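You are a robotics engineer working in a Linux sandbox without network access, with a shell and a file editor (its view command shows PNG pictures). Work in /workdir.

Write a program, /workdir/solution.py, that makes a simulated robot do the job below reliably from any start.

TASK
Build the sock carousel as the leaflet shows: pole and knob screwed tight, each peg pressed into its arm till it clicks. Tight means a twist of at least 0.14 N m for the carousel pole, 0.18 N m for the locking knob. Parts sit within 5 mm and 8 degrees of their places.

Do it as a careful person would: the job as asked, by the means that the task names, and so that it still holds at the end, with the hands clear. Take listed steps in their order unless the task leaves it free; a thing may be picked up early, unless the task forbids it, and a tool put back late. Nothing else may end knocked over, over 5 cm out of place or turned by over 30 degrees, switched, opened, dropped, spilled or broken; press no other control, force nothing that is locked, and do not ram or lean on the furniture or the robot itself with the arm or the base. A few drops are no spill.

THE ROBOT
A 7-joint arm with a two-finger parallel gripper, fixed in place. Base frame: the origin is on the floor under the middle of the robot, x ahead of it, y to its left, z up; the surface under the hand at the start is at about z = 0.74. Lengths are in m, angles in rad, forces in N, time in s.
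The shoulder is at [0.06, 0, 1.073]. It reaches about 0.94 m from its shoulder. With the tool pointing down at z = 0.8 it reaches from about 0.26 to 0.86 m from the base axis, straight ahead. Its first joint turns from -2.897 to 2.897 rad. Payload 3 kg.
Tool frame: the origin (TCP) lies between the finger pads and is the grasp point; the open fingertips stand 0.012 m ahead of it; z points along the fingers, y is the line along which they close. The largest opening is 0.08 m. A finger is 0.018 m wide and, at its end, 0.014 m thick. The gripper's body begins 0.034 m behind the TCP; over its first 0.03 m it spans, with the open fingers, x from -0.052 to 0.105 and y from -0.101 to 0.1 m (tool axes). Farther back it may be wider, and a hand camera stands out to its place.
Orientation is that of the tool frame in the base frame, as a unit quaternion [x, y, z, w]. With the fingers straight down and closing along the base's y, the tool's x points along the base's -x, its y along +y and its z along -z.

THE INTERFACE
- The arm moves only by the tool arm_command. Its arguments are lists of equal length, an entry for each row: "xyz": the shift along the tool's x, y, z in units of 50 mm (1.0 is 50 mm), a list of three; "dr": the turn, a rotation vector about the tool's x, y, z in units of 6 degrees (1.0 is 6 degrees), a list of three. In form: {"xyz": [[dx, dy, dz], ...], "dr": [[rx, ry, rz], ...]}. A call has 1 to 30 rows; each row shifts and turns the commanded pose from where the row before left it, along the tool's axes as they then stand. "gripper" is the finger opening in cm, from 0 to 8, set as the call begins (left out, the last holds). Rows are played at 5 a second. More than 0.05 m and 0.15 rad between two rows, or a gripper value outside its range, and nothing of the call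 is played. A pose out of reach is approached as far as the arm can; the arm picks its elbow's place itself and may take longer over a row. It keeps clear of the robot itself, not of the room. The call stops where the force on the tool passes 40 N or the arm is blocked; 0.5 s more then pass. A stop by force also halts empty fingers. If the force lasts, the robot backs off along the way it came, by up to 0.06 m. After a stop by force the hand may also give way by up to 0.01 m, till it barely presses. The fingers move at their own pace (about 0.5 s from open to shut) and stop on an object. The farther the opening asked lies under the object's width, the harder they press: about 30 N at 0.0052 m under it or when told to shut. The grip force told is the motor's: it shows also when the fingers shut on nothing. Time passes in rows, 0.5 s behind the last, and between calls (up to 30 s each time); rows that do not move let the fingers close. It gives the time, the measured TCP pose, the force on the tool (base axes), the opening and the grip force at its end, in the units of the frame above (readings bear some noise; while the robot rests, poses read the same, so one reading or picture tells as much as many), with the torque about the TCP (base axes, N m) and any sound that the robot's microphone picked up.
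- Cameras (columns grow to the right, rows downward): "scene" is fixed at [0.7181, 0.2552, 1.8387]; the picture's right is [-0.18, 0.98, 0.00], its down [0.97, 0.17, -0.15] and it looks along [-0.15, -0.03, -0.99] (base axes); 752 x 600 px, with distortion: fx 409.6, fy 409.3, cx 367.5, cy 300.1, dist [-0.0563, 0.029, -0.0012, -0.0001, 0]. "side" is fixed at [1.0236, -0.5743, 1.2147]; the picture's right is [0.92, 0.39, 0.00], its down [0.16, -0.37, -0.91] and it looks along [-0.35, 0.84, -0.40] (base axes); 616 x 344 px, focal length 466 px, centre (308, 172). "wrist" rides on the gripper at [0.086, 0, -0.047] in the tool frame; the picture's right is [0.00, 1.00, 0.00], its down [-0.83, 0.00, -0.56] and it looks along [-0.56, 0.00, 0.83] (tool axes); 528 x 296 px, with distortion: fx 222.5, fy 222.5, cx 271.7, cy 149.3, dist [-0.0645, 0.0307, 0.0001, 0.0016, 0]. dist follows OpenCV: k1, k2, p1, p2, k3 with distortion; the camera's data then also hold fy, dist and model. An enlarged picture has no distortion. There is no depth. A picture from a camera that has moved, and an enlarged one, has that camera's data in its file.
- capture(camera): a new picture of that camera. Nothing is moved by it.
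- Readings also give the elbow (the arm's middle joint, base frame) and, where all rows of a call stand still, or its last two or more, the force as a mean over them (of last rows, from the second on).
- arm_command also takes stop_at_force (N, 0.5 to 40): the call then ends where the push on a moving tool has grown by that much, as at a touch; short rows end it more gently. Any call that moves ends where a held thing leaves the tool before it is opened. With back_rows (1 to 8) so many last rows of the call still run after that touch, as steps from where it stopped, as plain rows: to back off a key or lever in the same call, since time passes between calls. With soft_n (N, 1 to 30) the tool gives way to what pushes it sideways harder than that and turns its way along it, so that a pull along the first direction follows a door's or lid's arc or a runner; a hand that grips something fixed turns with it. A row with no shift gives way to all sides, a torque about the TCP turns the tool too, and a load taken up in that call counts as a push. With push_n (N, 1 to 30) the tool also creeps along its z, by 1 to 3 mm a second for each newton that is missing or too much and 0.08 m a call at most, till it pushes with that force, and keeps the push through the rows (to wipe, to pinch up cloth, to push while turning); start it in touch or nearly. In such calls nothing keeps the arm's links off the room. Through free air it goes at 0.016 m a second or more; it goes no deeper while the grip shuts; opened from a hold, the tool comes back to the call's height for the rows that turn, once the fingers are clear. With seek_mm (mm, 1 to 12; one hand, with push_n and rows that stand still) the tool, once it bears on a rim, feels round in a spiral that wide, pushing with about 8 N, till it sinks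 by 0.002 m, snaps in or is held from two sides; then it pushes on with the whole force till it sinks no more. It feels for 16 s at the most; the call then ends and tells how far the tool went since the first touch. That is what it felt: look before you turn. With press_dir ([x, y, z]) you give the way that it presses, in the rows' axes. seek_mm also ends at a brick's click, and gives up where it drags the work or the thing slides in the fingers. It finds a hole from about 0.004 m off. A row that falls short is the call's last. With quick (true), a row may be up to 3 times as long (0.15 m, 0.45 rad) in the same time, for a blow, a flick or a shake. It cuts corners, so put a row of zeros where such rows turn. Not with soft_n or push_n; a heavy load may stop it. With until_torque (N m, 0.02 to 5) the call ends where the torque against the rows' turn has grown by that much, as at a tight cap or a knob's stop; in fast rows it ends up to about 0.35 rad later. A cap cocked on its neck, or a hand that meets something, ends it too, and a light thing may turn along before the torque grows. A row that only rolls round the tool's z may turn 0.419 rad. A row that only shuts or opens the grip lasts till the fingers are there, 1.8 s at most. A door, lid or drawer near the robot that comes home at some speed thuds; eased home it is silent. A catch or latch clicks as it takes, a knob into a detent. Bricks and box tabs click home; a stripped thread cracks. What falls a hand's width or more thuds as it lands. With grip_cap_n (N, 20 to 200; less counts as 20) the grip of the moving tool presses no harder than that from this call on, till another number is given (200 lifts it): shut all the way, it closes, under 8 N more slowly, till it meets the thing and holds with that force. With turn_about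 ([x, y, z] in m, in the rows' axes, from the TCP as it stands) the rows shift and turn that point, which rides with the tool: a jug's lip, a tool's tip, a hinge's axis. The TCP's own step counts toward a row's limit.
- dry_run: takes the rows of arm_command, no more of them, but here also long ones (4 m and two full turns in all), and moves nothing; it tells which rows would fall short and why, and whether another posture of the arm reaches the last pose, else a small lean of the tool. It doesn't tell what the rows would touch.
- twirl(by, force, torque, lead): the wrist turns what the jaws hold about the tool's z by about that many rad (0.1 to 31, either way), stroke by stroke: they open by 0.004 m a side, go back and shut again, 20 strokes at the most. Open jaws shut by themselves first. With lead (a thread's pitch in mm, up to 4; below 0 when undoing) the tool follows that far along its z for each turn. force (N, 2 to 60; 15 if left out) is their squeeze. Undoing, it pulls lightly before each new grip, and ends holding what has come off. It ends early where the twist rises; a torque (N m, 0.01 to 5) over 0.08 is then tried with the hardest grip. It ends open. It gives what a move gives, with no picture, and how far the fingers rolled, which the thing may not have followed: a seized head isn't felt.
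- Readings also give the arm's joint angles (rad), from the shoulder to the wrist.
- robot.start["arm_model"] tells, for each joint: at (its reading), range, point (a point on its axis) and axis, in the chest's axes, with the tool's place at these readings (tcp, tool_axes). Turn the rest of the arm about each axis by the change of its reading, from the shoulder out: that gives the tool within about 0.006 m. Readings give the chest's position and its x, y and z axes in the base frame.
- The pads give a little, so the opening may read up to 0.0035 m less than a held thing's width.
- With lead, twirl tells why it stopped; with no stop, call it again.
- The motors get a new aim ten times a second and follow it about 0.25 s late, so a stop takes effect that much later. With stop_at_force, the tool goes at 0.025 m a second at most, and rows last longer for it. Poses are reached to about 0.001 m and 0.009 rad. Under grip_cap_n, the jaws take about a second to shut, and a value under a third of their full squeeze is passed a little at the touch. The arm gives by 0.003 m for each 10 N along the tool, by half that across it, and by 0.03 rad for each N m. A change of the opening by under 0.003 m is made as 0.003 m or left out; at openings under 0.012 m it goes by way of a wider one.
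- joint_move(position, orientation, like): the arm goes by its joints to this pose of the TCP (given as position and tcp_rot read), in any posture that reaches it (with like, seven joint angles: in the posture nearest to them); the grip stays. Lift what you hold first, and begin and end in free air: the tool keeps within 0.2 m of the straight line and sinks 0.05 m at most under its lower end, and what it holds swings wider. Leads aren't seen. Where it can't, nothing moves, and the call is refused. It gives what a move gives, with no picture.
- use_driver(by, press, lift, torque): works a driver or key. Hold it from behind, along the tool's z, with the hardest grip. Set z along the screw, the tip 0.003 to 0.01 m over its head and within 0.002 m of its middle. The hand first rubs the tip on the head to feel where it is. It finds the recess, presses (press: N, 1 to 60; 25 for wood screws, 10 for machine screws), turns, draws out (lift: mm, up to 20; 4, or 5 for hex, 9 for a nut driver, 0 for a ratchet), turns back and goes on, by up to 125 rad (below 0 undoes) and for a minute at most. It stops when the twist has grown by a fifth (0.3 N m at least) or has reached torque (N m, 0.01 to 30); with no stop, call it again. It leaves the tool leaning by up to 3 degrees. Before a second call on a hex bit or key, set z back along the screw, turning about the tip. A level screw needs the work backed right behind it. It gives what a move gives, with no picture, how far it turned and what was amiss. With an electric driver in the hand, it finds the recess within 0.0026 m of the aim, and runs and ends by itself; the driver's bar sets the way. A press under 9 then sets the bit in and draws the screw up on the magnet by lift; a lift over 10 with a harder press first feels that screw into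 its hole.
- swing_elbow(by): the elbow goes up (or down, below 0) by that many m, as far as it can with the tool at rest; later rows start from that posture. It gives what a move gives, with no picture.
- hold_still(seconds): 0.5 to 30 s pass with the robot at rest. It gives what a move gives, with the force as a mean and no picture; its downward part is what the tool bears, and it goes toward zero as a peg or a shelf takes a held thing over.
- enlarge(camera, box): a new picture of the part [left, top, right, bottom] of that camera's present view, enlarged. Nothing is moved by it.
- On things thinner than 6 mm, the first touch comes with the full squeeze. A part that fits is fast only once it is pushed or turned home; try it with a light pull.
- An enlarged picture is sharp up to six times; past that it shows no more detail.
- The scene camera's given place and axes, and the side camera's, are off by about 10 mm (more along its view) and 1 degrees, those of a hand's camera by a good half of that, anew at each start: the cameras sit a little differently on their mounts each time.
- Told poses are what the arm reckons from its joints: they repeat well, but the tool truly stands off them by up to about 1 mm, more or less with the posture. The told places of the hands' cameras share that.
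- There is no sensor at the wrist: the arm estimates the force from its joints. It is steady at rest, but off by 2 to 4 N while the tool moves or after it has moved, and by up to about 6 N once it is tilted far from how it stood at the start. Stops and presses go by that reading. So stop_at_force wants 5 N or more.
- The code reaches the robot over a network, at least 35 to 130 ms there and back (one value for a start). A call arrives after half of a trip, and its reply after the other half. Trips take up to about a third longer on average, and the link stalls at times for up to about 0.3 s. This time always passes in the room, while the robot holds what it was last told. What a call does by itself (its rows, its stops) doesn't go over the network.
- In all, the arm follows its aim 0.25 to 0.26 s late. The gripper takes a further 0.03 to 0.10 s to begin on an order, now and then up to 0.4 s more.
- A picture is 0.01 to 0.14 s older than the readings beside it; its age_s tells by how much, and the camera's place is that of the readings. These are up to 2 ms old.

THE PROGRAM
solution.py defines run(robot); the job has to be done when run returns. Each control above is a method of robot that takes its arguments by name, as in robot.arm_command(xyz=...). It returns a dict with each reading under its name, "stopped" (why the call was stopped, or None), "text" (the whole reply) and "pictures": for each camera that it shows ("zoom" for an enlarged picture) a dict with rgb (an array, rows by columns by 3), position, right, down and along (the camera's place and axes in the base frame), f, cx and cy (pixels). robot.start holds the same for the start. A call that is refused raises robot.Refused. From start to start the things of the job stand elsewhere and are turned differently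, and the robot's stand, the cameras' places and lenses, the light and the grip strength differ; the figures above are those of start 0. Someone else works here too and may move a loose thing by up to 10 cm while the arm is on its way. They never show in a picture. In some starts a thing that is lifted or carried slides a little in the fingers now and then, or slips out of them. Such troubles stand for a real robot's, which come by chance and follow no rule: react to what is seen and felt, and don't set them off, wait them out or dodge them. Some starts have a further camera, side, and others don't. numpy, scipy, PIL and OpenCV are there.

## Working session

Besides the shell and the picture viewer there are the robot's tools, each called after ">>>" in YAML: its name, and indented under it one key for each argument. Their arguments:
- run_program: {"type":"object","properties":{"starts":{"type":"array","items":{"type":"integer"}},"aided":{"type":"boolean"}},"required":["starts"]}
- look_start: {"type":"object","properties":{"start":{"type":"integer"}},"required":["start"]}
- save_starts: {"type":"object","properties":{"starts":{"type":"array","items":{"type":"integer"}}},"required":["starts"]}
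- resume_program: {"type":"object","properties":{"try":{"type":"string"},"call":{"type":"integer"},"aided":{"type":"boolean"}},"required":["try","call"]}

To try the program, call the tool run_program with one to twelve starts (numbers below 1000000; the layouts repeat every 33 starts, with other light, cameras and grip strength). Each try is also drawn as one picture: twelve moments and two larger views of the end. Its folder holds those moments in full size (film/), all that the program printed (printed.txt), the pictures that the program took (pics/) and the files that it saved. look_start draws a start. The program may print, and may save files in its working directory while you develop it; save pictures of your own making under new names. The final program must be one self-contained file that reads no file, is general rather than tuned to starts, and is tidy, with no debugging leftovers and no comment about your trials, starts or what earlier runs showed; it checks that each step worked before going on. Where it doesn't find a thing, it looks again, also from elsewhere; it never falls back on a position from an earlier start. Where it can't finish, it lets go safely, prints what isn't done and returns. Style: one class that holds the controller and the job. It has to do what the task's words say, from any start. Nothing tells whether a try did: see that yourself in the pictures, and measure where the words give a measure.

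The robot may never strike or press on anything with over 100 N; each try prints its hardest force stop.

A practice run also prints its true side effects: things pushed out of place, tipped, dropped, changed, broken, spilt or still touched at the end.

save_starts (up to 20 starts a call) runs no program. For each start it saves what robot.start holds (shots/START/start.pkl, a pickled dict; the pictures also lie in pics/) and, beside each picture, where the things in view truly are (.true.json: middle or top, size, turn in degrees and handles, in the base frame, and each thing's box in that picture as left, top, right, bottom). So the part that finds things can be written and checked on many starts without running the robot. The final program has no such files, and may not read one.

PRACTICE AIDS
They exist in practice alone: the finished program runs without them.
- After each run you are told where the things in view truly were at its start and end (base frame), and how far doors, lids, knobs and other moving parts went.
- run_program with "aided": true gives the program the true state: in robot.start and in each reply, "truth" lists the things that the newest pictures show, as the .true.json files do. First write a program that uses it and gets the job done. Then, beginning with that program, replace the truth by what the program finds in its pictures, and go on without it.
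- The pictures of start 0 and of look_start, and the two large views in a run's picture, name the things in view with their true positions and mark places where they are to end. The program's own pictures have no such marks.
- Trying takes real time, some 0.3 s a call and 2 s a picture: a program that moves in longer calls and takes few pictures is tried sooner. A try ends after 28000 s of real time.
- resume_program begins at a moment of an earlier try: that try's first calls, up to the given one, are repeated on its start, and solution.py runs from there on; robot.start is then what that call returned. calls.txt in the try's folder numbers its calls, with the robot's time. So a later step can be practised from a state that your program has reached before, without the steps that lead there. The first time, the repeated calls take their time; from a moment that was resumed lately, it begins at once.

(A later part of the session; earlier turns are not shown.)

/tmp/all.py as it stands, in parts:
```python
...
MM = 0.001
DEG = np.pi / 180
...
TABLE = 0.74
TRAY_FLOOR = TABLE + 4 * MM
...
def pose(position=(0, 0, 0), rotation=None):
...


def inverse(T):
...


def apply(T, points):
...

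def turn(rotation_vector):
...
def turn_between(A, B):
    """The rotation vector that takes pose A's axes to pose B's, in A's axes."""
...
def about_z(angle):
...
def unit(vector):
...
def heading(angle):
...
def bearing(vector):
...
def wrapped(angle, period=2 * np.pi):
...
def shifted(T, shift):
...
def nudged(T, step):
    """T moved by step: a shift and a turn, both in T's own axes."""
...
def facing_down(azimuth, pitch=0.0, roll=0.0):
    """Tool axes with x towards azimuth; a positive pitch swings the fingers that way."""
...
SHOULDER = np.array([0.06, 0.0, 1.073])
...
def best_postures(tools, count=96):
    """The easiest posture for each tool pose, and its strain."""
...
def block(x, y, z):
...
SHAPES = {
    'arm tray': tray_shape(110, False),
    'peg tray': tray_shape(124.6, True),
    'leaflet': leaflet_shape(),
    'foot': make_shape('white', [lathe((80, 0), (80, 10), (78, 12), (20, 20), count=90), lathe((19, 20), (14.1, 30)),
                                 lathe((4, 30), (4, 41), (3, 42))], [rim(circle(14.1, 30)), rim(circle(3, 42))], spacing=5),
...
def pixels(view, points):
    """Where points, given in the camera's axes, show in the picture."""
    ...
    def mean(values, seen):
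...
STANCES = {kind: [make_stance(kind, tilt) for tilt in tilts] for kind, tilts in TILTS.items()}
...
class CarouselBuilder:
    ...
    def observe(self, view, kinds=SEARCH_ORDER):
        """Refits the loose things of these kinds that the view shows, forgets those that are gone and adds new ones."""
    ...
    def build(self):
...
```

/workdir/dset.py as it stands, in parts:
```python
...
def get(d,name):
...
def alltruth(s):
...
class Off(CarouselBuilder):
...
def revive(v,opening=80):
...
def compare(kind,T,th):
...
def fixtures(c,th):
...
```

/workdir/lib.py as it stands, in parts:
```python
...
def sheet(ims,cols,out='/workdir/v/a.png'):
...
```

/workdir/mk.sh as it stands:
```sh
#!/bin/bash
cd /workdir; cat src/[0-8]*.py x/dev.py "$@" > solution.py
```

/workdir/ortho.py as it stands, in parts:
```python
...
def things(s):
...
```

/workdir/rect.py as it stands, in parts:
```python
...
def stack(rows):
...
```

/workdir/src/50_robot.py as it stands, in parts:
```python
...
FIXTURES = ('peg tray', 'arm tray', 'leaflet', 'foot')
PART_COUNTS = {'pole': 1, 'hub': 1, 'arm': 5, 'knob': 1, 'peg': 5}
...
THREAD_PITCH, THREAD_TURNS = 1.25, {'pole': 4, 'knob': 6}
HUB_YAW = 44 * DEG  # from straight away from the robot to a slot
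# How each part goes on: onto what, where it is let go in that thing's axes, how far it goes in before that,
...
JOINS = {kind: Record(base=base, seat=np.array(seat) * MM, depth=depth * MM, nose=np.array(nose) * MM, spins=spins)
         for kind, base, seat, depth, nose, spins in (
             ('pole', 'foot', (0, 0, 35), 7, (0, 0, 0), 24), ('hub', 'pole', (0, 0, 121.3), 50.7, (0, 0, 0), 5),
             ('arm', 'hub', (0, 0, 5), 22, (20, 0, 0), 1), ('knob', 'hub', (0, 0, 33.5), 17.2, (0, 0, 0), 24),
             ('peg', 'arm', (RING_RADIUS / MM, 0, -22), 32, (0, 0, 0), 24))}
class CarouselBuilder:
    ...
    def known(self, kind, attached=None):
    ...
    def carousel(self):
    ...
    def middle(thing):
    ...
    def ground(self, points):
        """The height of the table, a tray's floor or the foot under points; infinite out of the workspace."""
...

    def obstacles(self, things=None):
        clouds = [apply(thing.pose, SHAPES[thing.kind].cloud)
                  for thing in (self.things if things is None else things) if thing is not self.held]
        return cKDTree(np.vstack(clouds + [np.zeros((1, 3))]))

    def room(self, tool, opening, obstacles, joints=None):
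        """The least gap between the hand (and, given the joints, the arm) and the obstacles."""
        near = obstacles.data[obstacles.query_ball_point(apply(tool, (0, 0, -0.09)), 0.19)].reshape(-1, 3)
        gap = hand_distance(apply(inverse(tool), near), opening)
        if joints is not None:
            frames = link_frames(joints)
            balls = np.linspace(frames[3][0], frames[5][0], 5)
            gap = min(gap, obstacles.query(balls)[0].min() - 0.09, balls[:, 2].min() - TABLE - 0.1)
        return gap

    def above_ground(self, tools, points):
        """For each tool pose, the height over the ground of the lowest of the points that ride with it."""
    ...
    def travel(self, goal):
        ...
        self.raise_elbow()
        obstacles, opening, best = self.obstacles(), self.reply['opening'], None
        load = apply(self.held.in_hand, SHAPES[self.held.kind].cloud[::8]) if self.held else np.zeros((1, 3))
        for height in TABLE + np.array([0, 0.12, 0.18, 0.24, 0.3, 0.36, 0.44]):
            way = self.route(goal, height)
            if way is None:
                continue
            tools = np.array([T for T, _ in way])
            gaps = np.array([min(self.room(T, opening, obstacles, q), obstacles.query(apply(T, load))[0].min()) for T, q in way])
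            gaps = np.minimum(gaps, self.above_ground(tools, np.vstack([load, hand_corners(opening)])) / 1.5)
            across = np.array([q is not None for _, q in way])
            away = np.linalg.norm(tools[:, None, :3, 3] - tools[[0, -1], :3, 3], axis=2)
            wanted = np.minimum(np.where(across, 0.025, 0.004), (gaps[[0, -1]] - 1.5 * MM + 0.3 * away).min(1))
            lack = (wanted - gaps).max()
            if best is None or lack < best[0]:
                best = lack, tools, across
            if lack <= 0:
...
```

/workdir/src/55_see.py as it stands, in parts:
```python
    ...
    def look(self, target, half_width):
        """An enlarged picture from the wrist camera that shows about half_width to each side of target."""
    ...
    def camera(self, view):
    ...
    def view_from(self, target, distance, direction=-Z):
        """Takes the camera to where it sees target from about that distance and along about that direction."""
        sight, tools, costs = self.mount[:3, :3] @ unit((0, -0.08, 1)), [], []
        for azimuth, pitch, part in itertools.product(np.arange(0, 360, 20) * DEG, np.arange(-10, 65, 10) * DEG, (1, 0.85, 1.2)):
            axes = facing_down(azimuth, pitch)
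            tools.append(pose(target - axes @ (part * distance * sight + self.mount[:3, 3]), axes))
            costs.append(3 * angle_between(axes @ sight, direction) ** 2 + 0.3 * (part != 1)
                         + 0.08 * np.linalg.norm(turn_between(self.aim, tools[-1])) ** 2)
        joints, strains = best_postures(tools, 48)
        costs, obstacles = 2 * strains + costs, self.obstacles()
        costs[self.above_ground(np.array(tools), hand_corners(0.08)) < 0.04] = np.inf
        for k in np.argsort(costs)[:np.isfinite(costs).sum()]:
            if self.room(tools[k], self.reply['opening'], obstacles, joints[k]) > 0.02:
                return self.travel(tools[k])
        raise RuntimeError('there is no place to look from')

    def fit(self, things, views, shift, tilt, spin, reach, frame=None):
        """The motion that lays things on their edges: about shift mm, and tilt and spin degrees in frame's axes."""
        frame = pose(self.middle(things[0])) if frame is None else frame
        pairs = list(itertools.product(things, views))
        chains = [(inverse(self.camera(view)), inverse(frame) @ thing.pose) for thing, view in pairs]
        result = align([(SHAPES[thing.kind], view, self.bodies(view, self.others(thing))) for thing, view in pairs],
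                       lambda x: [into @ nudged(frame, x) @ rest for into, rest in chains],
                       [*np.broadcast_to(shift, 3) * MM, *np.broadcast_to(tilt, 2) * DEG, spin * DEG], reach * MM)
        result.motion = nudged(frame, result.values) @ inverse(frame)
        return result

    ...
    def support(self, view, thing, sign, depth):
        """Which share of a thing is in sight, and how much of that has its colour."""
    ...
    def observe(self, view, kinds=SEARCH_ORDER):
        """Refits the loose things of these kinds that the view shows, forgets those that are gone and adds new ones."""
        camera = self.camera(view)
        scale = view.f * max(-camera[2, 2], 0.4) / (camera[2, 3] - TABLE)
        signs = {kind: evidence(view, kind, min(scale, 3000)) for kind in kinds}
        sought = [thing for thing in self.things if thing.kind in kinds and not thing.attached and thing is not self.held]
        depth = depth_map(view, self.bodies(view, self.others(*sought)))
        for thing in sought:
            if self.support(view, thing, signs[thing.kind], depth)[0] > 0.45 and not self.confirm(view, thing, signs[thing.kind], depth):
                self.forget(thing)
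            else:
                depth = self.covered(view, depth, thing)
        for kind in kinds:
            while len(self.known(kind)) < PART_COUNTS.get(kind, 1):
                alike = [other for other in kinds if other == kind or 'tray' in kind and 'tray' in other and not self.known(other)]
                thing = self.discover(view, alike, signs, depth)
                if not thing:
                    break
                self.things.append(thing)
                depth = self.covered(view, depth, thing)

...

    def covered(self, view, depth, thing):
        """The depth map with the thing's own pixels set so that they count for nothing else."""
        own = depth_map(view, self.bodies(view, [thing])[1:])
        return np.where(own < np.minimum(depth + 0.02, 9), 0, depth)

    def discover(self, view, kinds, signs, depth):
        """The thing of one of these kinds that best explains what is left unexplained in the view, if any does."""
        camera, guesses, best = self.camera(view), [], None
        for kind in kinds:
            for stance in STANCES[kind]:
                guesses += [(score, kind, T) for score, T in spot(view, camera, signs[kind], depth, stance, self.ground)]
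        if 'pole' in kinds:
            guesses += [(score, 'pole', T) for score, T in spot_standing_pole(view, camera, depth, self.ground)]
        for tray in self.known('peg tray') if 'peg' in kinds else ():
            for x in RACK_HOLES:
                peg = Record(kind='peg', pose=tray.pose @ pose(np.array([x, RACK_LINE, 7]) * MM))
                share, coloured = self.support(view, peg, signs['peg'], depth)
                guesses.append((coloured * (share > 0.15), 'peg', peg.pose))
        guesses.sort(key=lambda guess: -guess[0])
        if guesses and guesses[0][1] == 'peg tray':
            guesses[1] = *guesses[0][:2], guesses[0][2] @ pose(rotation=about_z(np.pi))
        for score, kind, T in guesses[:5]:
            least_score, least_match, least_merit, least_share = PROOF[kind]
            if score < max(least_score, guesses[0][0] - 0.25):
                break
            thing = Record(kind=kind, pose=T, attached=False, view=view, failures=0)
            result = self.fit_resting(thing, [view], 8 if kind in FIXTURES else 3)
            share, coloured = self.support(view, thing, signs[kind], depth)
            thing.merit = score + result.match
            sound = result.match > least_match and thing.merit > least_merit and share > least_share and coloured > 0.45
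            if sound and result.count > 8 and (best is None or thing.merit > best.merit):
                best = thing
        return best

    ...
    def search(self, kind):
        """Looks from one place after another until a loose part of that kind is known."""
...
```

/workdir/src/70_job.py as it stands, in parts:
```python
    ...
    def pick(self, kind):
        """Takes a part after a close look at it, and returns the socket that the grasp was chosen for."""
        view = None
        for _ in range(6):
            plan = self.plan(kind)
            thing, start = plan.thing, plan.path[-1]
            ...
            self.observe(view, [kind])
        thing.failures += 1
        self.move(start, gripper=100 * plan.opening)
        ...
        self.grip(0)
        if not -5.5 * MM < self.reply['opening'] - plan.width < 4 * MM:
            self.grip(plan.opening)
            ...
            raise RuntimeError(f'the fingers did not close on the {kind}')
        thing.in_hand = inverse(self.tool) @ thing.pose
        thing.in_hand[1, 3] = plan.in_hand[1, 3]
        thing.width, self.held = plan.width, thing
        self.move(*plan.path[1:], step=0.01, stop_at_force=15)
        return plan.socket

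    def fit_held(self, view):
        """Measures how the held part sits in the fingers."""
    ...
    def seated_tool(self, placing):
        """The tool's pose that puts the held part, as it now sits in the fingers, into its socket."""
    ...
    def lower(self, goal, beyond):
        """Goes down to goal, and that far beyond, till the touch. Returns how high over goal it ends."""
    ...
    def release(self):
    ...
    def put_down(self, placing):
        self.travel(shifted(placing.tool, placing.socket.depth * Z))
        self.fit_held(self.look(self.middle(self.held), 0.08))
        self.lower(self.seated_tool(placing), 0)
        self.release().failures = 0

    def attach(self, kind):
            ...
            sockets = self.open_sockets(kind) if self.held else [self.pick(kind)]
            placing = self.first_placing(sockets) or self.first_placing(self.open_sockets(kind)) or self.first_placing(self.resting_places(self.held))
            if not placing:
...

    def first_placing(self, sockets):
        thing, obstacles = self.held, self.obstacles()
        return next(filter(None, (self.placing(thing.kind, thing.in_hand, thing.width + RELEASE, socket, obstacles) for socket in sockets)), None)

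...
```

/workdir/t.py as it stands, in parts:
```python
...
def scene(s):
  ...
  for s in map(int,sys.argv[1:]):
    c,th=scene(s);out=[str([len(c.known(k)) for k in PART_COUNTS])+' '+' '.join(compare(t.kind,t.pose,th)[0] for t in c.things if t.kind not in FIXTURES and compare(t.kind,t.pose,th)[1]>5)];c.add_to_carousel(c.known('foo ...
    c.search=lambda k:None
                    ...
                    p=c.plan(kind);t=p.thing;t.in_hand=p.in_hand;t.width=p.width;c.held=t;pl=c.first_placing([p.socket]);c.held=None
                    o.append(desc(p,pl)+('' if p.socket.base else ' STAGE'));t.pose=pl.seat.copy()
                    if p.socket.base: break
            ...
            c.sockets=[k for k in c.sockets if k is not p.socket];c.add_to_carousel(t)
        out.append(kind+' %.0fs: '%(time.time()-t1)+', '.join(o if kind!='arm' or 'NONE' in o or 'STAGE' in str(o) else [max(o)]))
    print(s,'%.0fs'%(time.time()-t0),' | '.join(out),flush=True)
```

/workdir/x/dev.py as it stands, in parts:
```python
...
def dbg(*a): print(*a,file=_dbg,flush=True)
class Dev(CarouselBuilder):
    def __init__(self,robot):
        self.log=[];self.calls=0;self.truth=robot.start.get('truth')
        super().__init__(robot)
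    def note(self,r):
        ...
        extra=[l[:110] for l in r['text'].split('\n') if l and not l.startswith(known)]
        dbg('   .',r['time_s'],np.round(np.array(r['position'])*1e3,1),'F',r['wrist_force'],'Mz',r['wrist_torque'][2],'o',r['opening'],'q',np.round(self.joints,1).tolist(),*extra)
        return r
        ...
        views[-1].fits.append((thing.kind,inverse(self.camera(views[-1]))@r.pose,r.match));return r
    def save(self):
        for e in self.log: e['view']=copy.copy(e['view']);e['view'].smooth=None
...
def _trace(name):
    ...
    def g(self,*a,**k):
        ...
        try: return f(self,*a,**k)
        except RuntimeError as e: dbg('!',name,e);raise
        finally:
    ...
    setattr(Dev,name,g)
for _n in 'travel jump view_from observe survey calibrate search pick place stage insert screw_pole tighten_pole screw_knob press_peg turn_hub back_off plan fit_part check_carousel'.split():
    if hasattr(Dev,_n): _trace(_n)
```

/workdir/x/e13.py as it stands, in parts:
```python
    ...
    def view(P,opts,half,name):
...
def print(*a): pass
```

```bash
cd /workdir; cat > src/47_hand.py <<'E'


# ---------------------------------------------------------------- the hand and its grasps

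# Boxes (x, x, y, y, z, z in mm) in the tool's axes, mirrored in y. Those of the palm carry a small margin.
PALM = np.reshape([(-25, 25, 0, 104, -50, -33.2), (-34, 34, 0, 104, -104, -48), (-54, 0, 0, 20, -88, -38),
                   (0, 108, 0, 26, -104, -33.2), (-50, 50, 0, 50, -240, -104)], (-1, 3, 2)) * MM
FINGER = np.reshape([(-8.8, 8.8, 0, 14, -6, 12), (-10.5, 10.5, 0, 20, -15, -6), (-10.5, 10.5, 0, 26.5, -34, -15)], (-1, 3, 2)) * MM
RELEASE, RETREAT = 10 * MM, 45 * MM
# Where parts are gripped: the point and the width in mm, and a cost.
SITES = {
    'pole': [((0, 0, 152), 12, 0), ((0, 0, 95), 22, 0.2), ((0, 0, 80), 22, 0.1), ((0, 0, 62), 22, 0.1),
             ((0, 0, 45), 22, 0.4), ((0, 0, 28), 22, 0.8), ((0, 0, 137), 12, 0.6)],
    'hub': [((0, 0, 35), 24, 0), ((0, 0, 17), 64, 0.8)],
    'arm': [((50, 0, 14), 7, 0), ((70, 0, 11), 7, 0.7), ((95, 0, 9), 7, 1.2)],
    'knob': [((0, 0, 19), 38, 0)],
    'peg': [((0, 0, 52), 22, 0), ((0, 0, 37), 15.2, 1.0), ((0, 0, 24), 11, 1.2), ((0, 0, 10), 9, 1.6)],
}


def hand_distance(points, opening, cap):
    """How near points, given in the tool's axes, come to the hand: below zero inside it, and cap at most."""
    points, gap = np.column_stack([points[:, 0], np.abs(points[:, 1]), points[:, 2]]), cap
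    for boxes in (*PALM[:, None], FINGER + [[0], [opening / 2], [0]]):
        (x0, y0, z0), (x1, y1, z1) = boxes[..., 0].min(0) - cap, boxes[..., 1].max(0) + cap
        near = points[(points[:, 2] > z0) & (points[:, 2] < z1) & (points[:, 1] < y1) & (points[:, 0] > x0) & (points[:, 0] < x1), None]
        if len(near):
            beyond = np.maximum(boxes[..., 0] - near, near - boxes[..., 1])
            gap = min(gap, (np.linalg.norm(np.maximum(beyond, 0), axis=2) + np.minimum(beyond.max(2), 0)).min())
    return gap


def hand_corners(opening):
    corners = np.vstack([block(*box) for box in (*PALM, *FINGER + [[0], [opening / 2], [0]])])
    return np.vstack([corners, corners * (1, -1, 1)])


def make_grasps(kind, T):
    """Tool poses that close on a part at pose T, with the part's width, its pose once gripped, and a cost.

    A lying peg may also be taken askew or end to end. Such a rough grasp only serves to move it.
    """
    lying = abs(T[2, 2]) < 0.9
    along = T[:3, 2] if lying and kind != 'arm' else T[:3, 0]
    skews = range(0, 360, 180 if kind == 'arm' or lying and kind == 'pole' else 15)
    slants = np.arange(-67.5, 68, 7.5) if lying else np.arange(-90, 91, 15)
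    cloud, rows = apply(T, SHAPES[kind].cloud), []
    for (site, width, cost), skew in itertools.product(SITES[kind], skews):
        point, width, azimuth, gripped = apply(T, np.array(site) * MM), width * MM, bearing(along) + skew * DEG, T
        askew = wrapped(skew, 180) if lying else 0
        if askew:
            across = (cloud - point) @ about_z(azimuth)
            span = across[np.abs(across[:, 0]) < 10 * MM, 1]
            point, width, cost = point + (span.max() + span.min()) / 2 * heading(azimuth + np.pi / 2), np.ptp(span), cost / 2 + 1 + abs(askew) / 90
            if abs(askew) < 55:
                gripped = pose(point, about_z(askew * DEG)) @ pose(-apply(T, np.array(site) * MM)) @ T
        cost += 8 * np.linalg.norm((point - cloud.mean(0))[:2])
        for lean in (0, -12, 12) if lying else (0,):
            axes = about_z(azimuth) @ turn(lean * DEG * X) @ np.diag([1.0, -1.0, -1.0]) @ turn(np.outer(slants * DEG, Y))
            rows += [(pose(point - back * MM * R[:, 2], R), width, gripped, bool(askew), cost + 0.004 * back ** 2)
                     for R in axes for back in (0, 3, 6, 8.5, 10)]
    return Record(**dict(zip(('tools', 'widths', 'gripped', 'rough', 'costs'), map(np.array, zip(*rows)))))


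def awkwardness(tools):
    """A cost for tool poses that slant or whose jaws are not level. Infinite if unfit or plainly out of reach."""
    slant, lean = np.arccos(np.clip(-tools[:, 2, 2], -1, 1)), np.abs(tools[:, 2, 1])
    wrist = tools[:, :3, 3] - 0.207 * tools[:, :3, 2] - SHOULDER
    along = (wrist * tools[:, :3, 2]).sum(1)
    stretch = np.hypot(along, np.linalg.norm(wrist - along[:, None] * tools[:, :3, 2], axis=1) - 0.088)
    return np.where((slant < 95 * DEG) & (lean < 0.35) & (stretch < 0.72), 0.5 * slant ** 2 + 8 * lean ** 2, np.inf)


def tightness(gap):
    return 0.15 * max(0, 5 - gap / MM)
E
cat > src/60_plan.py <<'E'

    # ------------------------------------------------------------ planning

    def clearance(self, path, opening, obstacles, joints=None):
        """The hand's least gap along straight moves through the poses; the check ends at the first touch."""
        gap = self.room(path[0], opening, obstacles, joints)
        for start, end in zip(path, path[1:]):
            way = end[:3, 3] - start[:3, 3]
            for part in np.linspace(0, 1, int(np.linalg.norm(way) / (8 * MM)) + 2)[1:]:
                if gap < LEAST_GAP:
                    return gap
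                gap = min(gap, self.room(shifted(end, (part - 1) * way), opening, obstacles))
        return gap

    def easiest(self, paths, opening, obstacles, extra=0.0):
        """The cost and the index of the path (a list of tool poses) with the least strain and slant that is clear."""
        paths, best = np.array(paths), (np.inf, None)
        costs = awkwardness(paths[:, 0]) + extra
        costs[self.above_ground(paths[:, 0], hand_corners(opening)) < LEAST_GAP] = np.inf
        usable = np.flatnonzero(np.isfinite(costs))
        if not len(usable):
            return best
        joints, strains = best_postures(paths[usable], 64)
        joints, costs = joints.reshape(len(usable), -1, 7), costs[usable] + strains.reshape(len(usable), -1).max(1)
        costs[np.abs(np.diff(joints[..., 6], axis=1)).max(1, initial=0) > 1.5] = np.inf
        for k in np.argsort(costs):
            if costs[k] >= best[0]:
                break
            gap = self.clearance(paths[usable[k]], opening, obstacles, joints[k, 0])
            if gap >= LEAST_GAP and costs[k] + tightness(gap) < best[0]:
                best = costs[k] + tightness(gap), usable[k]
        return best

    @staticmethod
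    def seat(socket):
        """The pose in which a part is let go in the socket."""
        if socket.base is None:
            return socket.seat
        T = socket.base.pose @ socket.seat
        return pose(T[:3, 3], about_z(bearing(T[:3, 0])))

    def placing(self, in_hand, width, socket, obstacles):
        """The best way to bring a part that is held like that into the socket, or None."""
        seats = [self.seat(socket) @ pose(rotation=about_z(2 * np.pi * k / socket.spins)) for k in range(socket.spins)]
        tools = np.array(seats) @ inverse(in_hand)
        paths = [[T, nudged(T, (0, 0, -RETREAT, 0, 0, 0)), shifted(T, (socket.depth + 15 * MM) * Z)] for T in tools]
        cost, k = self.easiest(paths, min(width + RELEASE, 0.08), obstacles)
        if k is None:
            return None
        if socket.base:
            nose = apply(inverse(self.mount) @ in_hand, JOINS[socket.kind].nose - [0 * Z, 10 * MM * Z])
            cost += 1.5 * np.any(np.abs(pixels(self.wide, nose) - self.wide.size / 2) > self.wide.size / 2 - 10)
        return Record(cost=cost + socket.cost, socket=socket, tool=tools[k], seat=seats[k])

    def grasps(self, thing, neighbours):
        """The grasps of a thing that keep off the ground, cheapest first, with what it takes to check them further."""
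        grasps = make_grasps(thing.kind, thing.pose)
        tools, costs = grasps.tools, grasps.costs + awkwardness(grasps.tools) + 0.4 * len(thing.misses)
        costs += np.minimum(0.4, 5 * np.linalg.norm(tools[:, :2, 3] - self.aim[:2, 3], axis=1))
        costs += 0.06 * (3 - np.einsum('nij,ij->n', tools[:, :3, :3], self.aim[:3, :3]))
        for miss in thing.misses:
            costs += (np.einsum('nij,ij->n', tools[:, :3, :3], miss[:3, :3]) > 2.9) & (np.abs(tools - miss)[:, :3, 3].max(1) < 8 * MM)
        for width in np.unique(grasps.widths):
            some = np.flatnonzero((grasps.widths == width) & np.isfinite(costs))
            costs[some[self.above_ground(tools[some], hand_corners(width + 5 * MM)) < LEAST_GAP]] = np.inf
        others = self.obstacles(neighbours, thing.pose[:3, 3]).data
        top = apply(thing.pose, SHAPES[thing.kind].corners)[:, 2].max()
        grasps.thing, grasps.costs, grasps.order = thing, costs, np.argsort(costs)[:np.isfinite(costs).sum()]
        grasps.around = self.obstacles([thing, *neighbours], thing.pose[:3, 3])
        grasps.overhead = cKDTree(np.vstack([others[others[:, 2] > top + 4 * MM], np.zeros(3)]))
        grasps.strains, grasps.ways = {}, {}
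        return grasps

    def grasp_strain(self, grasps, k):
        """The arm's strain in a grasp; infinite if the hand has no room there."""
        if k not in grasps.strains:
            tool, opening, grasps.strains[k] = grasps.tools[k], grasps.widths[k] + 5 * MM, np.inf
            if opening < 0.08 and self.room(tool, opening, grasps.around) >= LEAST_GAP:
                (joints,), (cost,) = best_postures(tool, 64)
                if np.isfinite(cost) and self.room(tool, opening, grasps.around, joints) >= LEAST_GAP:
                    grasps.strains[k] = cost
        return grasps.strains[k]

    def way_out(self, grasps, k):
        """The best clear path from a grasp up into the open, which also serves to get there; or None."""
        thing, tool, best = grasps.thing, grasps.tools[k], None
        ahead, exits = unit(np.cross(tool[:3, 1], Z)), [(0, [0.06 * Z])]
        if not (thing.kind == 'peg' and thing.pose[2, 2] > 0.9):
            exits += [(0.3, [-0.04 * tool[:3, 2], 0.04 * Z])] * int(-0.99 < tool[2, 2] < -0.5)
            exits += [(0.6 + abs(side), [rise * Z, side * ahead, 0.06 * Z])
                      for side in (0.025, -0.025, 0.05, -0.05, 0.08, -0.08) for rise in (0.003, 0.011)]
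        load = apply(grasps.gripped[k], SHAPES[thing.kind].cloud[::4])
        for cost, steps in exits:
            if best and cost >= best.cost:
                break
            offsets = np.cumsum([np.zeros(3)] + steps, axis=0)
            swept = np.vstack([np.linspace(a, b, 12) for a, b in zip(offsets, offsets[1:])])
            path = [shifted(tool, offset) for offset in offsets]
            if grasps.overhead.query(load + swept[:, None], distance_upper_bound=4 * MM)[0].min() < 4 * MM:
                continue
            for spare, penalty in ((5, 0.7), (9, 0.25), (14, 0)):
                opening = min(grasps.widths[k] + spare * MM, 0.08)
                gap = self.clearance(path, opening, grasps.around)
                if min(gap, self.above_ground(tool[None], hand_corners(opening))[0]) < LEAST_GAP:
                    break
                if (not best or cost + penalty + tightness(gap) < best.cost) and np.isfinite(best_postures(path, 64)[1]).all():
                    best = Record(cost=cost + penalty + tightness(gap), path=path, opening=opening)
        return best

    def best_plan(self, choices, sockets, placings, bound=12):
        """The cheapest of the things' grasps that leads to one of the sockets; placings keeps what was worked out."""
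        best, least = None, min((socket.cost for socket in sockets), default=np.inf)
        for grasps in choices:
            obstacles = self.obstacles(self.others(grasps.thing))
            for k in grasps.order:
                if grasps.costs[k] + least >= bound:
                    break
                if grasps.rough[k] and sockets[0].base or grasps.costs[k] + self.grasp_strain(grasps, k) + least >= bound:
                    continue
                in_hand, cost = inverse(grasps.tools[k]) @ grasps.gripped[k], grasps.costs[k] + grasps.strains[k]
                for socket in sockets:
                    held = np.append(20 * in_hand[:3, 2 if socket.spins > 5 else 0:3], 250 * in_hand[:3, 3])
                    key = id(socket), tuple(np.rint(held).astype(int))
                    if cost + socket.cost >= bound:
                        continue
                    if key not in placings:
                        placings[key] = self.placing(in_hand, grasps.widths[k], socket, obstacles)
                    if not placings[key] or cost + placings[key].cost >= bound:
                        continue
                    if k not in grasps.ways:
                        grasps.ways[k] = self.way_out(grasps, k)
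                    way = grasps.ways[k]
                    if way and cost + placings[key].cost + way.cost < bound:
                        bound = cost + placings[key].cost + way.cost
                        best = Record(cost=bound, thing=grasps.thing, width=grasps.widths[k], rough=grasps.rough[k],
                                      in_hand=in_hand, opening=way.opening, path=way.path, socket=socket)
        return best

    def open_sockets(self, kind):
        """The sockets that wait for such a part, the farthest first."""
        waiting = [socket for socket in self.sockets if socket.kind == kind]
        return sorted(waiting, key=lambda socket: -np.linalg.norm(apply(self.seat(socket), 0.05 * X)[:2]))

    def resting_places(self, thing, placings):
        """Free places to put a part down on, turned so that a new grasp takes it to the carousel."""
        fixed = [other for other in self.things if other.kind in ('foot', 'peg tray', 'arm tray')]
        outline = ConvexHull(np.vstack([apply(other.pose, SHAPES[other.kind].corners)[:, :2] for other in fixed]))
        spots = np.stack(np.meshgrid(*np.linspace(outline.min_bound, outline.max_bound, 60).T, [TABLE]), -1).reshape(-1, 3)
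        spots[:, 2] = self.ground(spots)
        spots = spots[spots[:, 2] <= TRAY_FLOOR]
        neighbours, cloud, places = self.others(thing), SHAPES[thing.kind].cloud, []
        points = self.obstacles(neighbours).data
        taken, tall = cKDTree(points[::2, :2]), cKDTree(points[points[:, 2] > TABLE + 0.03, :2])
        worth = 0.4 * np.minimum(tall.query(spots[:, :2])[0], 0.15) - 0.02 * np.linalg.norm(spots - thing.pose[:3, 3], axis=1)
        worth -= 0.15 * np.abs(np.linalg.norm(spots[:, :2], axis=1) - 0.66)
        for yaw in np.arange(0, 360, 30) * DEG:
            turned = pose(rotation=about_z(yaw)) @ STANCES[thing.kind][0].rest
            covers = spots[:, None, :2] + apply(turned, cloud[::len(cloud) // 40])[:, :2]
            space = np.minimum(taken.query(covers, distance_upper_bound=0.05)[0].min(1), 0.05)
            inside = (covers @ outline.equations[:, :2].T + outline.equations[:, 2]).max((1, 2)) < 0
            merit = np.where(inside & (space > 8 * MM), worth + space, -np.inf)
            part = Record(kind=thing.kind, pose=shifted(turned, spots[merit.argmax()]), misses=[])
            plan = merit.max() > -1 and self.best_plan([self.grasps(part, neighbours)], self.open_sockets(thing.kind), placings, 6)
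            if plan:
                places.append(Record(kind=thing.kind, base=None, seat=shifted(part.pose, 1.5 * MM * Z), depth=0.03, spins=1, cost=plan.cost))
        return sorted(places, key=lambda place: place.cost)

    def plan(self, kind):
        """Chooses a part and a grasp: one that leads straight to a socket, or else to a place for a new grasp."""
        self.search(kind)
        loose, placings = self.known(kind, False), {}
        choices = [self.grasps(thing, self.others(thing)) for thing in loose]
        for socket in self.open_sockets(kind):
            plan = self.best_plan(choices, [socket], placings)
            if plan:
                return plan
        places = self.resting_places(loose[0], placings)
        plan = self.best_plan(choices, places, placings)
        if not plan:  # lying pegs that are in the way can be shoved aside
            firm = [other for other in self.things if other.kind != 'peg' or other.pose[2, 2] > 0.9]
            plan = self.best_plan([self.grasps(thing, [other for other in firm if other is not thing]) for thing in loose], places, placings)
        if not plan:
            raise RuntimeError(f'no grasp reaches the {kind}')
        return plan
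E
python - <<'E'
p='src/50_robot.py';s=open(p).read()
a=s.index("    def obstacles(");b=s.index("        if joints is not None:")
s=s[:a]+'''    def obstacles(self, things=None, around=None):
        """The things' surface points as a search tree; given a point, only those that matter near it."""
        points = np.vstack([np.zeros((1, 3))] + [apply(thing.pose, SHAPES[thing.kind].cloud)
                                                 for thing in (self.things if things is None else things) if thing is not self.held])
        if around is not None:
            points = points[(np.linalg.norm(points - around, axis=1) < 0.28) | (points[:, 2] > TABLE + 0.1) | (points[:, 2] == 0)]
        return cKDTree(points)

    @staticmethod
    def room(tool, opening, obstacles, joints=None, cap=5 * MM):
        """The least gap, up to cap, between the hand (and, given the joints, the arm) and the obstacles."""
        gap = hand_distance((obstacles.data - tool[:3, 3]) @ tool[:3, :3], opening, cap)
'''+s[b:]
s=s.replace("self.room(T, opening, obstacles, q)","self.room(T, opening, obstacles, q, 0.03)")
s=s.replace("HUB_YAW =","LEAST_GAP = 0.5 * MM\nHUB_YAW =")
open(p,'w').write(s)
p='src/55_see.py';s=open(p).read()
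s=s.replace("obstacles, joints[k]) > 0.02","obstacles, joints[k], 0.03) > 0.02").replace("failures=0","misses=[]")
open(p,'w').write(s)
p='src/70_job.py';s=open(p).read()
s=s.replace("self.placing(thing.kind, thing.in_hand, thing.width + RELEASE, socket, obstacles)","self.placing(thing.in_hand, thing.width, socket, obstacles)")
s=s.replace("self.resting_places(self.held)","self.resting_places(self.held, {})")
s=s.replace("thing.failures += 1","thing.misses.append(plan.path[0])").replace("self.release().failures = 0","self.release().misses = []")
s=s.replace("""        self.fit_held(self.look(self.middle(self.held), 0.08))
        self.lower(self.seated_tool(placing), 0)""","""        self.lower(placing.tool, 0)""")
s=s.replace("""        if not -5.5 * MM < self.reply['opening'] - plan.width < 4 * MM:""","""        if not (4 * MM if plan.rough else plan.width - 5.5 * MM) < self.reply['opening'] < plan.width + 4 * MM:""")
s=s.replace("""        thing.in_hand = inverse(self.tool) @ thing.pose
        thing.in_hand[1, 3] = plan.in_hand[1, 3]
        thing.width, self.held = plan.width, thing
""","""        thing.in_hand = inverse(self.tool) @ plan.path[0] @ plan.in_hand
        thing.in_hand[1, 3] = plan.in_hand[1, 3]
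        thing.width, self.held = self.reply['opening'] if plan.rough else plan.width, thing
""")
open(p,'w').write(s)
p='t.py';s=open(p).read()
s=s.replace("c,th=scene(s);out=[str([len(c.known(k)) for k in PART_COUNTS])+' '+' '.join(compare(t.kind,t.pose,th)[0] for t in c.things if t.kind not in FIXTURES and compare(t.kind,t.pose,th)[1]>5)];","c=Off();c.things=pickle.load(open('data/scenes.pkl','rb'))[s];out=[];[setattr(t,'misses',[]) for t in c.things];")
s=s.replace("+('' if p.socket.base else ' STAGE')","+('' if p.socket.base else ' ROUGH' if p.rough else ' STAGE')")
s=s.replace("        out.append(kind+' %.0fs: '","        if kind in('pole','peg') or max(o,default='z')>'c1.3' or 'NONE' in o: out.append(kind+' %.0fs: '").replace("o if kind!='arm'","[a for a in o if a>'c1' or a=='NONE'] if kind!='arm'")
open(p,'w').write(s)
E
(timeout 550 python t.py 4 5 6 7 8 9 > /tmp/b.txt 2>&1 &) ; sleep 3; timeout 550 python t.py 1 2 3 11 12 13; sleep 10; cat /tmp/b.txt
```

```text
1 110s pole 1s: c4.9 sl12/88 w22+14 | peg 106s: c4.3 sl22/22 w27+14 x3 ROUGH, c1.3 sl29/51 w22+14, c4.6 sl15/15 w25+14 ROUGH, c1.4 sl15/67 w22+14, c6.3 sl37/36 w40+14 x4 ROUGH, c1.5 sl22/59 w22+14
2 24s pole 2s: c3.0 sl14/79 w22+14 | peg 17s: c2.2 sl14/76 w22+14, c6.6 sl14/76 w9+9, c5.0 sl12/83 w9+14
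3 33s pole 4s: c1.7 sl22/65 w22+14 | peg 25s: c1.3 sl29/53 w22+14, c1.3 sl37/43 w22+14, c5.3 sl12/82 w9+9
11 28s pole 0s:  | knob 4s: c1.6 sl45/45 w38+14 x3 | peg 21s: c1.3 sl22/59 w22+14, c1.3 sl45/37 w22+14, c2.8 sl12/82 w22+14
12 39s pole 1s: c2.3 sl32/57 w22+14 | peg 35s: c2.2 sl0/82 w22+14, c4.4 sl0/85 w22+14, c3.4 sl19/19 w22+14 STAGE, c1.2 sl37/44 w22+14
13 74s pole 1s: c4.5 sl0/87 w22+14 | peg 68s: c1.9 sl29/46 w22+14 x3, c4.2 sl7/7 w60+14 ROUGH, c1.5 sl22/59 w22+14, c5.3 sl22/26 w24+14 ROUGH, c1.5 sl15/67 w22+14
4 71s pole 3s: c1.8 sl22/65 w22+14 | peg 64s: c2.0 sl7/80 w22+14, c5.0 sl12/84 w9+14 x3, c4.8 sl15/14 w34+14 x4 ROUGH, c1.4 sl37/44 w22+14
5 68s pole 1s: c1.3 sl45/44 w12+14 | peg 63s: c3.2 sl0/84 w22+9, c4.0 sl0/4 w60+14 ROUGH, c1.1 sl37/44 w22+14, NONE
6 25s pole 2s: c3.0 sl7/80 w22+14 | peg 17s: c1.0 sl0/0 w22+14, c1.5 sl29/52 w22+14, c5.4 sl14/88 w9+9, c5.4 sl14/93 w9+14
7 56s pole 0s:  | peg 51s: c2.6 sl0/81 w22+14, c4.4 sl14/90 w22+14, c5.1 sl15/14 w60+14 x3 ROUGH, c1.3 sl37/44 w22+14
8 26s pole 1s:  | peg 22s: c1.0 sl15/15 w22+14, c1.7 sl0/81 w22+14, c2.4 sl14/73 w22+14, c3.5 sl12/84 w22+14
9 36s pole 2s: c1.5 sl22/65 w22+14 | arm 3s: NONE | peg 29s: c1.3 sl22/57 w22+14, c4.6 sl0/83 w9+14, NONE
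```

```bash
cd /workdir; python - <<'E'
p='src/60_plan.py';s=open(p).read()
s=s.replace("[[T, nudged(T, (0, 0, -RETREAT, 0, 0, 0)), shifted","[[T, nudged(T, (0, 0, -RETREAT, 0, 0, 0)), T, shifted")
a=s.index("        for socket in self.open_sockets(kind):\n            plan");b=s.index("        if not plan:  # lying")
s=s[:a]+'''        direct = None
        for socket in self.open_sockets(kind):
            direct = self.best_plan(choices, [socket], placings, direct.cost if direct else 12) or direct
            if direct and (direct.cost < 3.2 or kind == 'peg' and direct.thing.pose[2, 2] > 0.9):
                return direct
        places = [place for place in self.resting_places(loose[0], placings) if not direct or place.cost < direct.cost - 1.5]
        plan = self.best_plan(choices, places, placings) or direct
'''+s[b:]
open(p,'w').write(s)
E
cat > t2.py <<'E'
from t import *
S=pickle.load(open('data/scenes.pkl','rb'))
c=Off();c.things=S[9];[setattr(t,'misses',[]) for t in c.things]
for a in c.known('arm'):
    g=c.grasps(a,c.others(a));st=np.array([c.grasp_strain(g,k) for k in g.order])
    print(np.round(a.pose[:3,3],3),'r %.2f b %.0f yaw %.0f'%(np.hypot(*c.middle(a)[:2]),bearing(c.middle(a))/DEG,bearing(a.pose[:3,0])/DEG),len(st),np.isfinite(st).sum(),np.sort(st+g.costs[g.order])[:3])
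print(c.known('foot')[0].pose[:3,3])
ims=[]
for s in (5,7,18,12,0,10):
    d=load(s);ims.append(get(d,'pegs2')['view'].rgb)
sheet(ims,3)
E
python t2.py; (timeout 550 python t.py 14 15 16 9 > /tmp/b.txt 2>&1 &) ; sleep 3; timeout 550 python t.py 17 18 19 ; sleep 30; cat /tmp/b.txt
```

```text
[0.018 0.649 0.744] r 0.65 b 81 yaw -7 99 88 [0.6375 0.6736 0.7418]
[0.01  0.594 0.744] r 0.59 b 81 yaw -8 101 90 [0.6367 0.6727 0.7511]
[0.025 0.705 0.744] r 0.70 b 82 yaw -7 99 89 [0.6393 0.6754 0.7324]
[0.032 0.761 0.744] r 0.76 b 82 yaw -7 97 89 [0.6444 0.6805 0.726 ]
[0.04  0.817 0.744] r 0.82 b 82 yaw -7 0 0 []
[0.386 0.582 0.74 ]
17 53s pole 5s: c2.1 sl19/72 w22+14 | peg 44s: c2.4 sl0/83 w22+14, NONE
18 121s pole 37s: c2.0 sl7/9 w22+14 STAGE, c1.4 sl22/65 w22+14 | peg 79s: c1.5 sl7/74 w22+14, c4.5 sl29/30 w25+14 x3 ROUGH, c1.3 sl22/59 w22+14, c7.4 sl45/43 w34+14 ROUGH, c1.6 sl15/67 w22+14
19 78s pole 9s: c2.0 sl15/72 w22+14 | peg 59s: c1.5 sl45/40 w22+14, c2.0 sl22/61 w22+14 x4, c2.2 sl7/91 w22+14
14 55s pole 0s:  | peg 52s: c1.8 sl7/77 w22+14, c1.4 sl22/61 w22+14, c2.8 sl7/8 w22+14 STAGE, c1.2 sl37/44 w22+14
15 85s pole 2s: c2.1 sl22/64 w22+14 | peg 80s: c2.5 sl25/60 w22+14, c3.7 sl14/14 w22+14 STAGE, c1.2 sl37/44 w22+14, c4.1 sl0/10 w11+14 x4 STAGE, c1.2 sl37/44 w22+14
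16 72s pole 0s:  | peg 67s: c2.1 sl19/67 w22+14, c1.8 sl15/70 w22+14, c5.0 sl45/44 w25+14 x3 ROUGH, c1.5 sl29/51 w22+14
```

View /workdir/v/a.png

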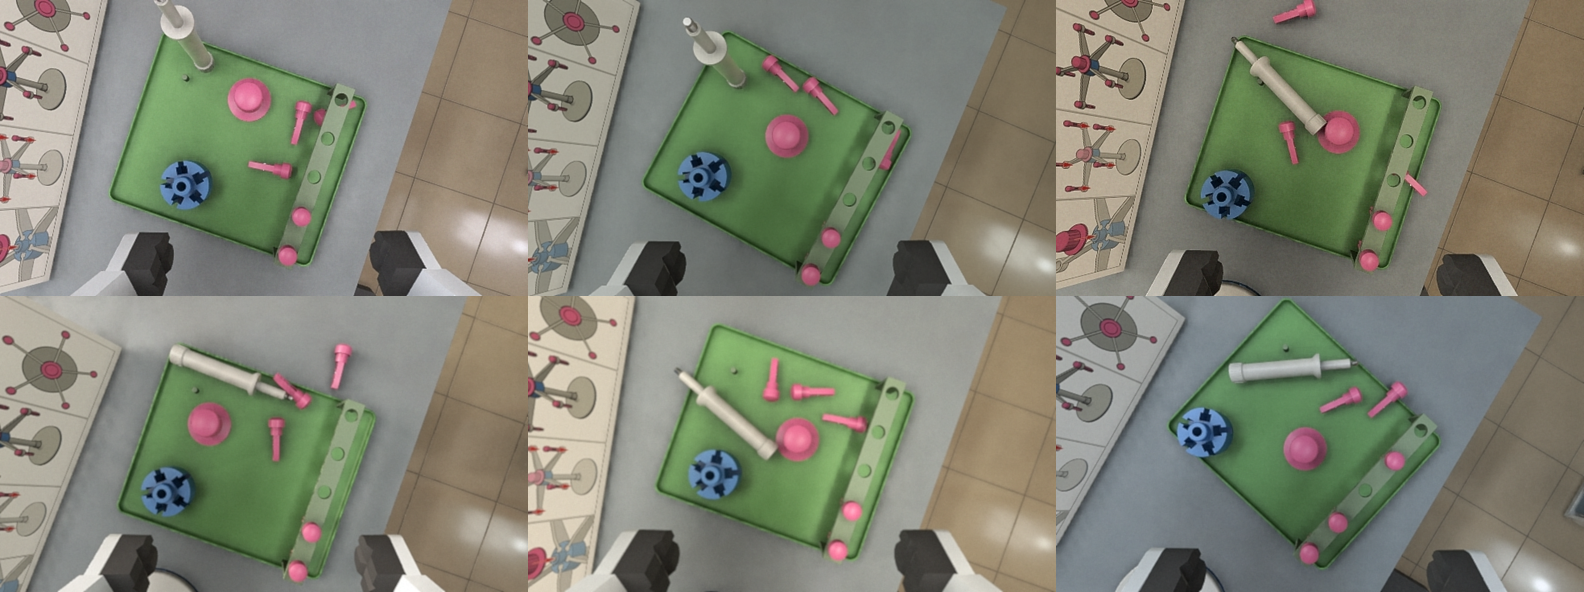

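```bash
cd /workdir; cat > t2.py <<'E'
from t import *
S=pickle.load(open('data/scenes.pkl','rb'))
print([t for t in S[9] if t.kind=='arm'][-1].pose)
class V(Off):
    def fit_resting(self,t,v,s):
        r=super().fit_resting(t,v,s)
        if t.kind==K: print('  ',len(v),s,compare(t.kind,t.pose,th)[0],np.round(r.matches,2),r.count)
        return r
    def forget(self,t): print('  forget',t.kind);super().forget(t)
for s,K in((0,'hub'),(10,'pole')):
    th=alltruth(s);d=load(s);c=V(d[-1]['fix']);fixtures(c,th)
    for name in ('arms','pegs2','pegs0','pegs1'):
        print(s,name)
        if get(d,name): c.observe(revive(get(d,name)['view']))
E
python t2.py
```

```text
[[ 0.9916  0.1297 -0.003   0.0399]
 [-0.1297  0.9916 -0.0023  0.8173]
 [ 0.0026  0.0027  1.      0.7436]
 [ 0.      0.      0.      1.    ]]
0 arms
0 pegs2
   1 3 hub d[0, 2, 0] [0.98] 83
   1 3 hub d[0, 2, 0] [0.98] 83
   1 3 hub d[0, 2, 0] [0.98] 83
   1 3 hub d[0, 2, 0] [0.99] 83
   1 3 hub d[0, 2, 0] [0.98] 83
0 pegs0
   1 4 hub d[2, 1, 0] [0.96] 72
   2 2 hub d[1, 1, 1] [0.98 0.9 ] 153
0 pegs1
   1 4 hub d[1, 1, 1] [0.95] 65
  forget hub
10 arms
10 pegs2
   1 3 pole d[2, 2, -1] t88/88 [0.94] 62
   1 3 pole d[1, 2, 0] t88/88 [0.92] 63
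   1 3 pole d[2, 6, 0] t89/88 [0.61] 61
   1 3 pole d[10, 50, -1] t89/88 [0.67] 61
   1 3 pole d[-22, 274, -3] t89/88 [0.52] 23
10 pegs0
   1 4 pole d[4, -1, 0] t87/88 [0.55] 51
  forget pole
   1 3 pole d[6, 0, -2] t88/88 [0.6] 48
   1 3 pole d[238, -412, -4] t88/88 [0.5] 26
   1 3 pole d[236, -411, -3] t88/88 [0.48] 27
   1 3 pole d[256, -427, -3] t89/88 [0.61] 23
   1 3 pole d[16, 47, -3] t88/88 [0.45] 47
10 pegs1
   1 3 pole d[6, 10, 0] t88/88 [0.7] 54
   1 3 pole d[6, 12, 1] t88/88 [0.56] 54
   1 3 pole d[14, 55, -1] t89/88 [0.62] 48
   1 3 pole d[16, 65, 0] t89/88 [0.56] 50
   1 3 pole d[15, 62, 0] t88/88 [0.54] 50
```

```bash
cd /workdir; python - <<'E'
p='src/55_see.py';s=open(p).read()
a=s.index("        for thing in sought:\n            if self.support");b=s.index("    def covered(")
s=s[:a]+'''        doubtful = []
        for thing in sought:
            trust = self.confirm(view, thing, signs[thing.kind], depth)
            if trust > 0.75:
                depth = self.covered(view, depth, thing)
            else:
                self.things = self.others(thing)
                doubtful.append((trust, thing))
        for kind in kinds:
            while len(self.known(kind)) < PART_COUNTS.get(kind, 1):
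                alike = [other for other in kinds if other == kind or 'tray' in kind and 'tray' in other and not self.known(other)]
                thing = self.discover(view, alike, signs, depth)
                if not thing:
                    break
                thing.misses = next((old.misses for _, old in doubtful if old.kind == kind), [])
                self.things.append(thing)
                depth = self.covered(view, depth, thing)
        for trust, thing in doubtful:
            rivals = self.known(thing.kind)
            if len(rivals) < PART_COUNTS.get(thing.kind, 1) and all(np.linalg.norm(self.middle(t) - self.middle(thing)) > 0.012 for t in rivals):
                if trust > 0.5:
                    self.things.append(thing)
                else:
                    self.forget(thing)

    def confirm(self, view, thing, sign, depth):
        """Refits a thing to a new view, and to its last one too where they agree. Returns the trust in it, 0 to 1."""
        if self.support(view, thing, sign, depth)[0] < 0.4:
            return 1.0
        before = thing.pose
        alone = self.fit_resting(thing, [view], 4)
        if alone.count < 15:
            thing.pose = before
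            return 1.0
        single = thing.pose
        if self.fit_resting(thing, [thing.view, view], 2).matches[1] < alone.match - 0.1:
            thing.pose = single
        thing.view = view
        return min(alone.match, 0.3 + 2 * self.support(view, thing, sign, depth)[1])

'''+s[b:]
open(p,'w').write(s)
p='src/47_hand.py';s=open(p).read()
s=s.replace("""        for lean in (0, -12, 12) if lying else (0,):
            axes = about_z(azimuth) @ turn(lean * DEG * X) @ np.diag([1.0, -1.0, -1.0]) @ turn(np.outer(slants * DEG, Y))
""","""        for lean in (0, -6, 6, -12, 12) if kind == 'arm' else (0, -12, 12) if lying else (0,):
            leaning = turn(lean * DEG * heading(azimuth))
            axes = leaning @ facing_down(azimuth) @ turn(np.outer(slants * DEG, Y))
            if kind == 'arm':
                gripped = pose(point, leaning) @ pose(-point) @ T
""").replace("cost + 0.004 * back ** 2)","cost + 0.004 * back ** 2 + 0.05 * abs(lean) * (kind == 'arm'))")
open(p,'w').write(s)
p='x/dev.py';s=open(p).read()
a=s.index("    def fit(");b=s.index("    def save(")
s=s[:a]+'''    def fit(self,things,views,*a,**k):
        r=super().fit(things,views,*a,**k);T=r.motion@things[0].pose
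        if not self.quiet: dbg('  fit',things[0].kind,[v.n for v in views],'match',np.round(r.matches,2),'n',r.count,np.round(r.values[:3]*1e3,1),np.round(r.values[3:]/DEG,1),'at',np.round(T[:3,3]*1e3,1),'tilt %.1f'%(np.arccos(min(1,T[2,2]))/DEG))
        if not self.quiet: views[-1].fits+=[(t.kind,inverse(self.camera(views[-1]))@r.motion@t.pose,r.match) for t in things]
        return r
    def discover(self,view,*a):
        self.quiet=True;t=super().discover(view,*a);self.quiet=False
        if t: dbg('  found',t.kind,np.round(self.middle(t)*1e3,1),'tilt %.0f merit %.2f'%(np.arccos(min(1,t.pose[2,2]))/DEG,t.merit));view.fits.append((t.kind,inverse(self.camera(view))@t.pose,t.merit))
        return t
    def plan(self,kind):
        p=super().plan(kind);T=p.path[0]
        dbg('  plan',kind,np.round(self.middle(p.thing)*1e3),'c%.1f slant %.0f lean %.0f w%.0f o%.0f'%(p.cost,np.arccos(-T[2,2])/DEG,np.arcsin(T[2,1])/DEG,p.width/MM,p.opening/MM),'rough' if p.rough else '','stage' if p.socket.base is None else '',len(p.path),'in_hand',np.round(p.in_hand[:3,3]*1e3,1));return p
    def calibrate(self,foot):
        super().calibrate(foot);dbg('  cal',np.round(self.camera_error[:3,3]*1e3,1),np.round(turn_between(np.eye(4),self.camera_error)/DEG,2),foot.pose[:3,3])
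'''+s[b:]
s=s.replace("self.log=[];","self.log=[];self.quiet=False;")
s=s.replace("'travel jump view_from observe survey calibrate search pick place stage insert screw_pole tighten_pole screw_knob press_peg turn_hub back_off plan fit_part check_carousel'","'travel jump view_from observe survey calibrate pick put_down attach insert release check_seated screw_pole tighten_pole twirl screw_knob press_peg locate_carousel plan shove'")
s=s.replace("        except RuntimeError as e: dbg('!',name,e);raise","        except Exception as e:\n            if not hasattr(e,'told'): e.told=1;dbg('!',name,repr(e)[:200]);self.errors.append('%s@%d: %s'%(name,self.reply['time_s'],str(e)[:60]))\n            raise")
s=s.replace("self.log=[];","self.log=[];self.errors=[];")
s=s.replace("dbg('   .',r['time_s']","self.calls+=1;dbg('   .%d'%self.calls,r['time_s']")
open(p,'w').write(s)
E
cat > x/full.py <<'E'
def run(robot):
    c=Dev(robot)
    try: c.build()
    finally:
        c.save();print('t',c.reply['time_s'],'cpu %.0f'%time.process_time(),c.errors[:6])
E
./mk.sh x/full.py; python -c "import solution"; rm -f debug.txt
```

```text
(no output)
```

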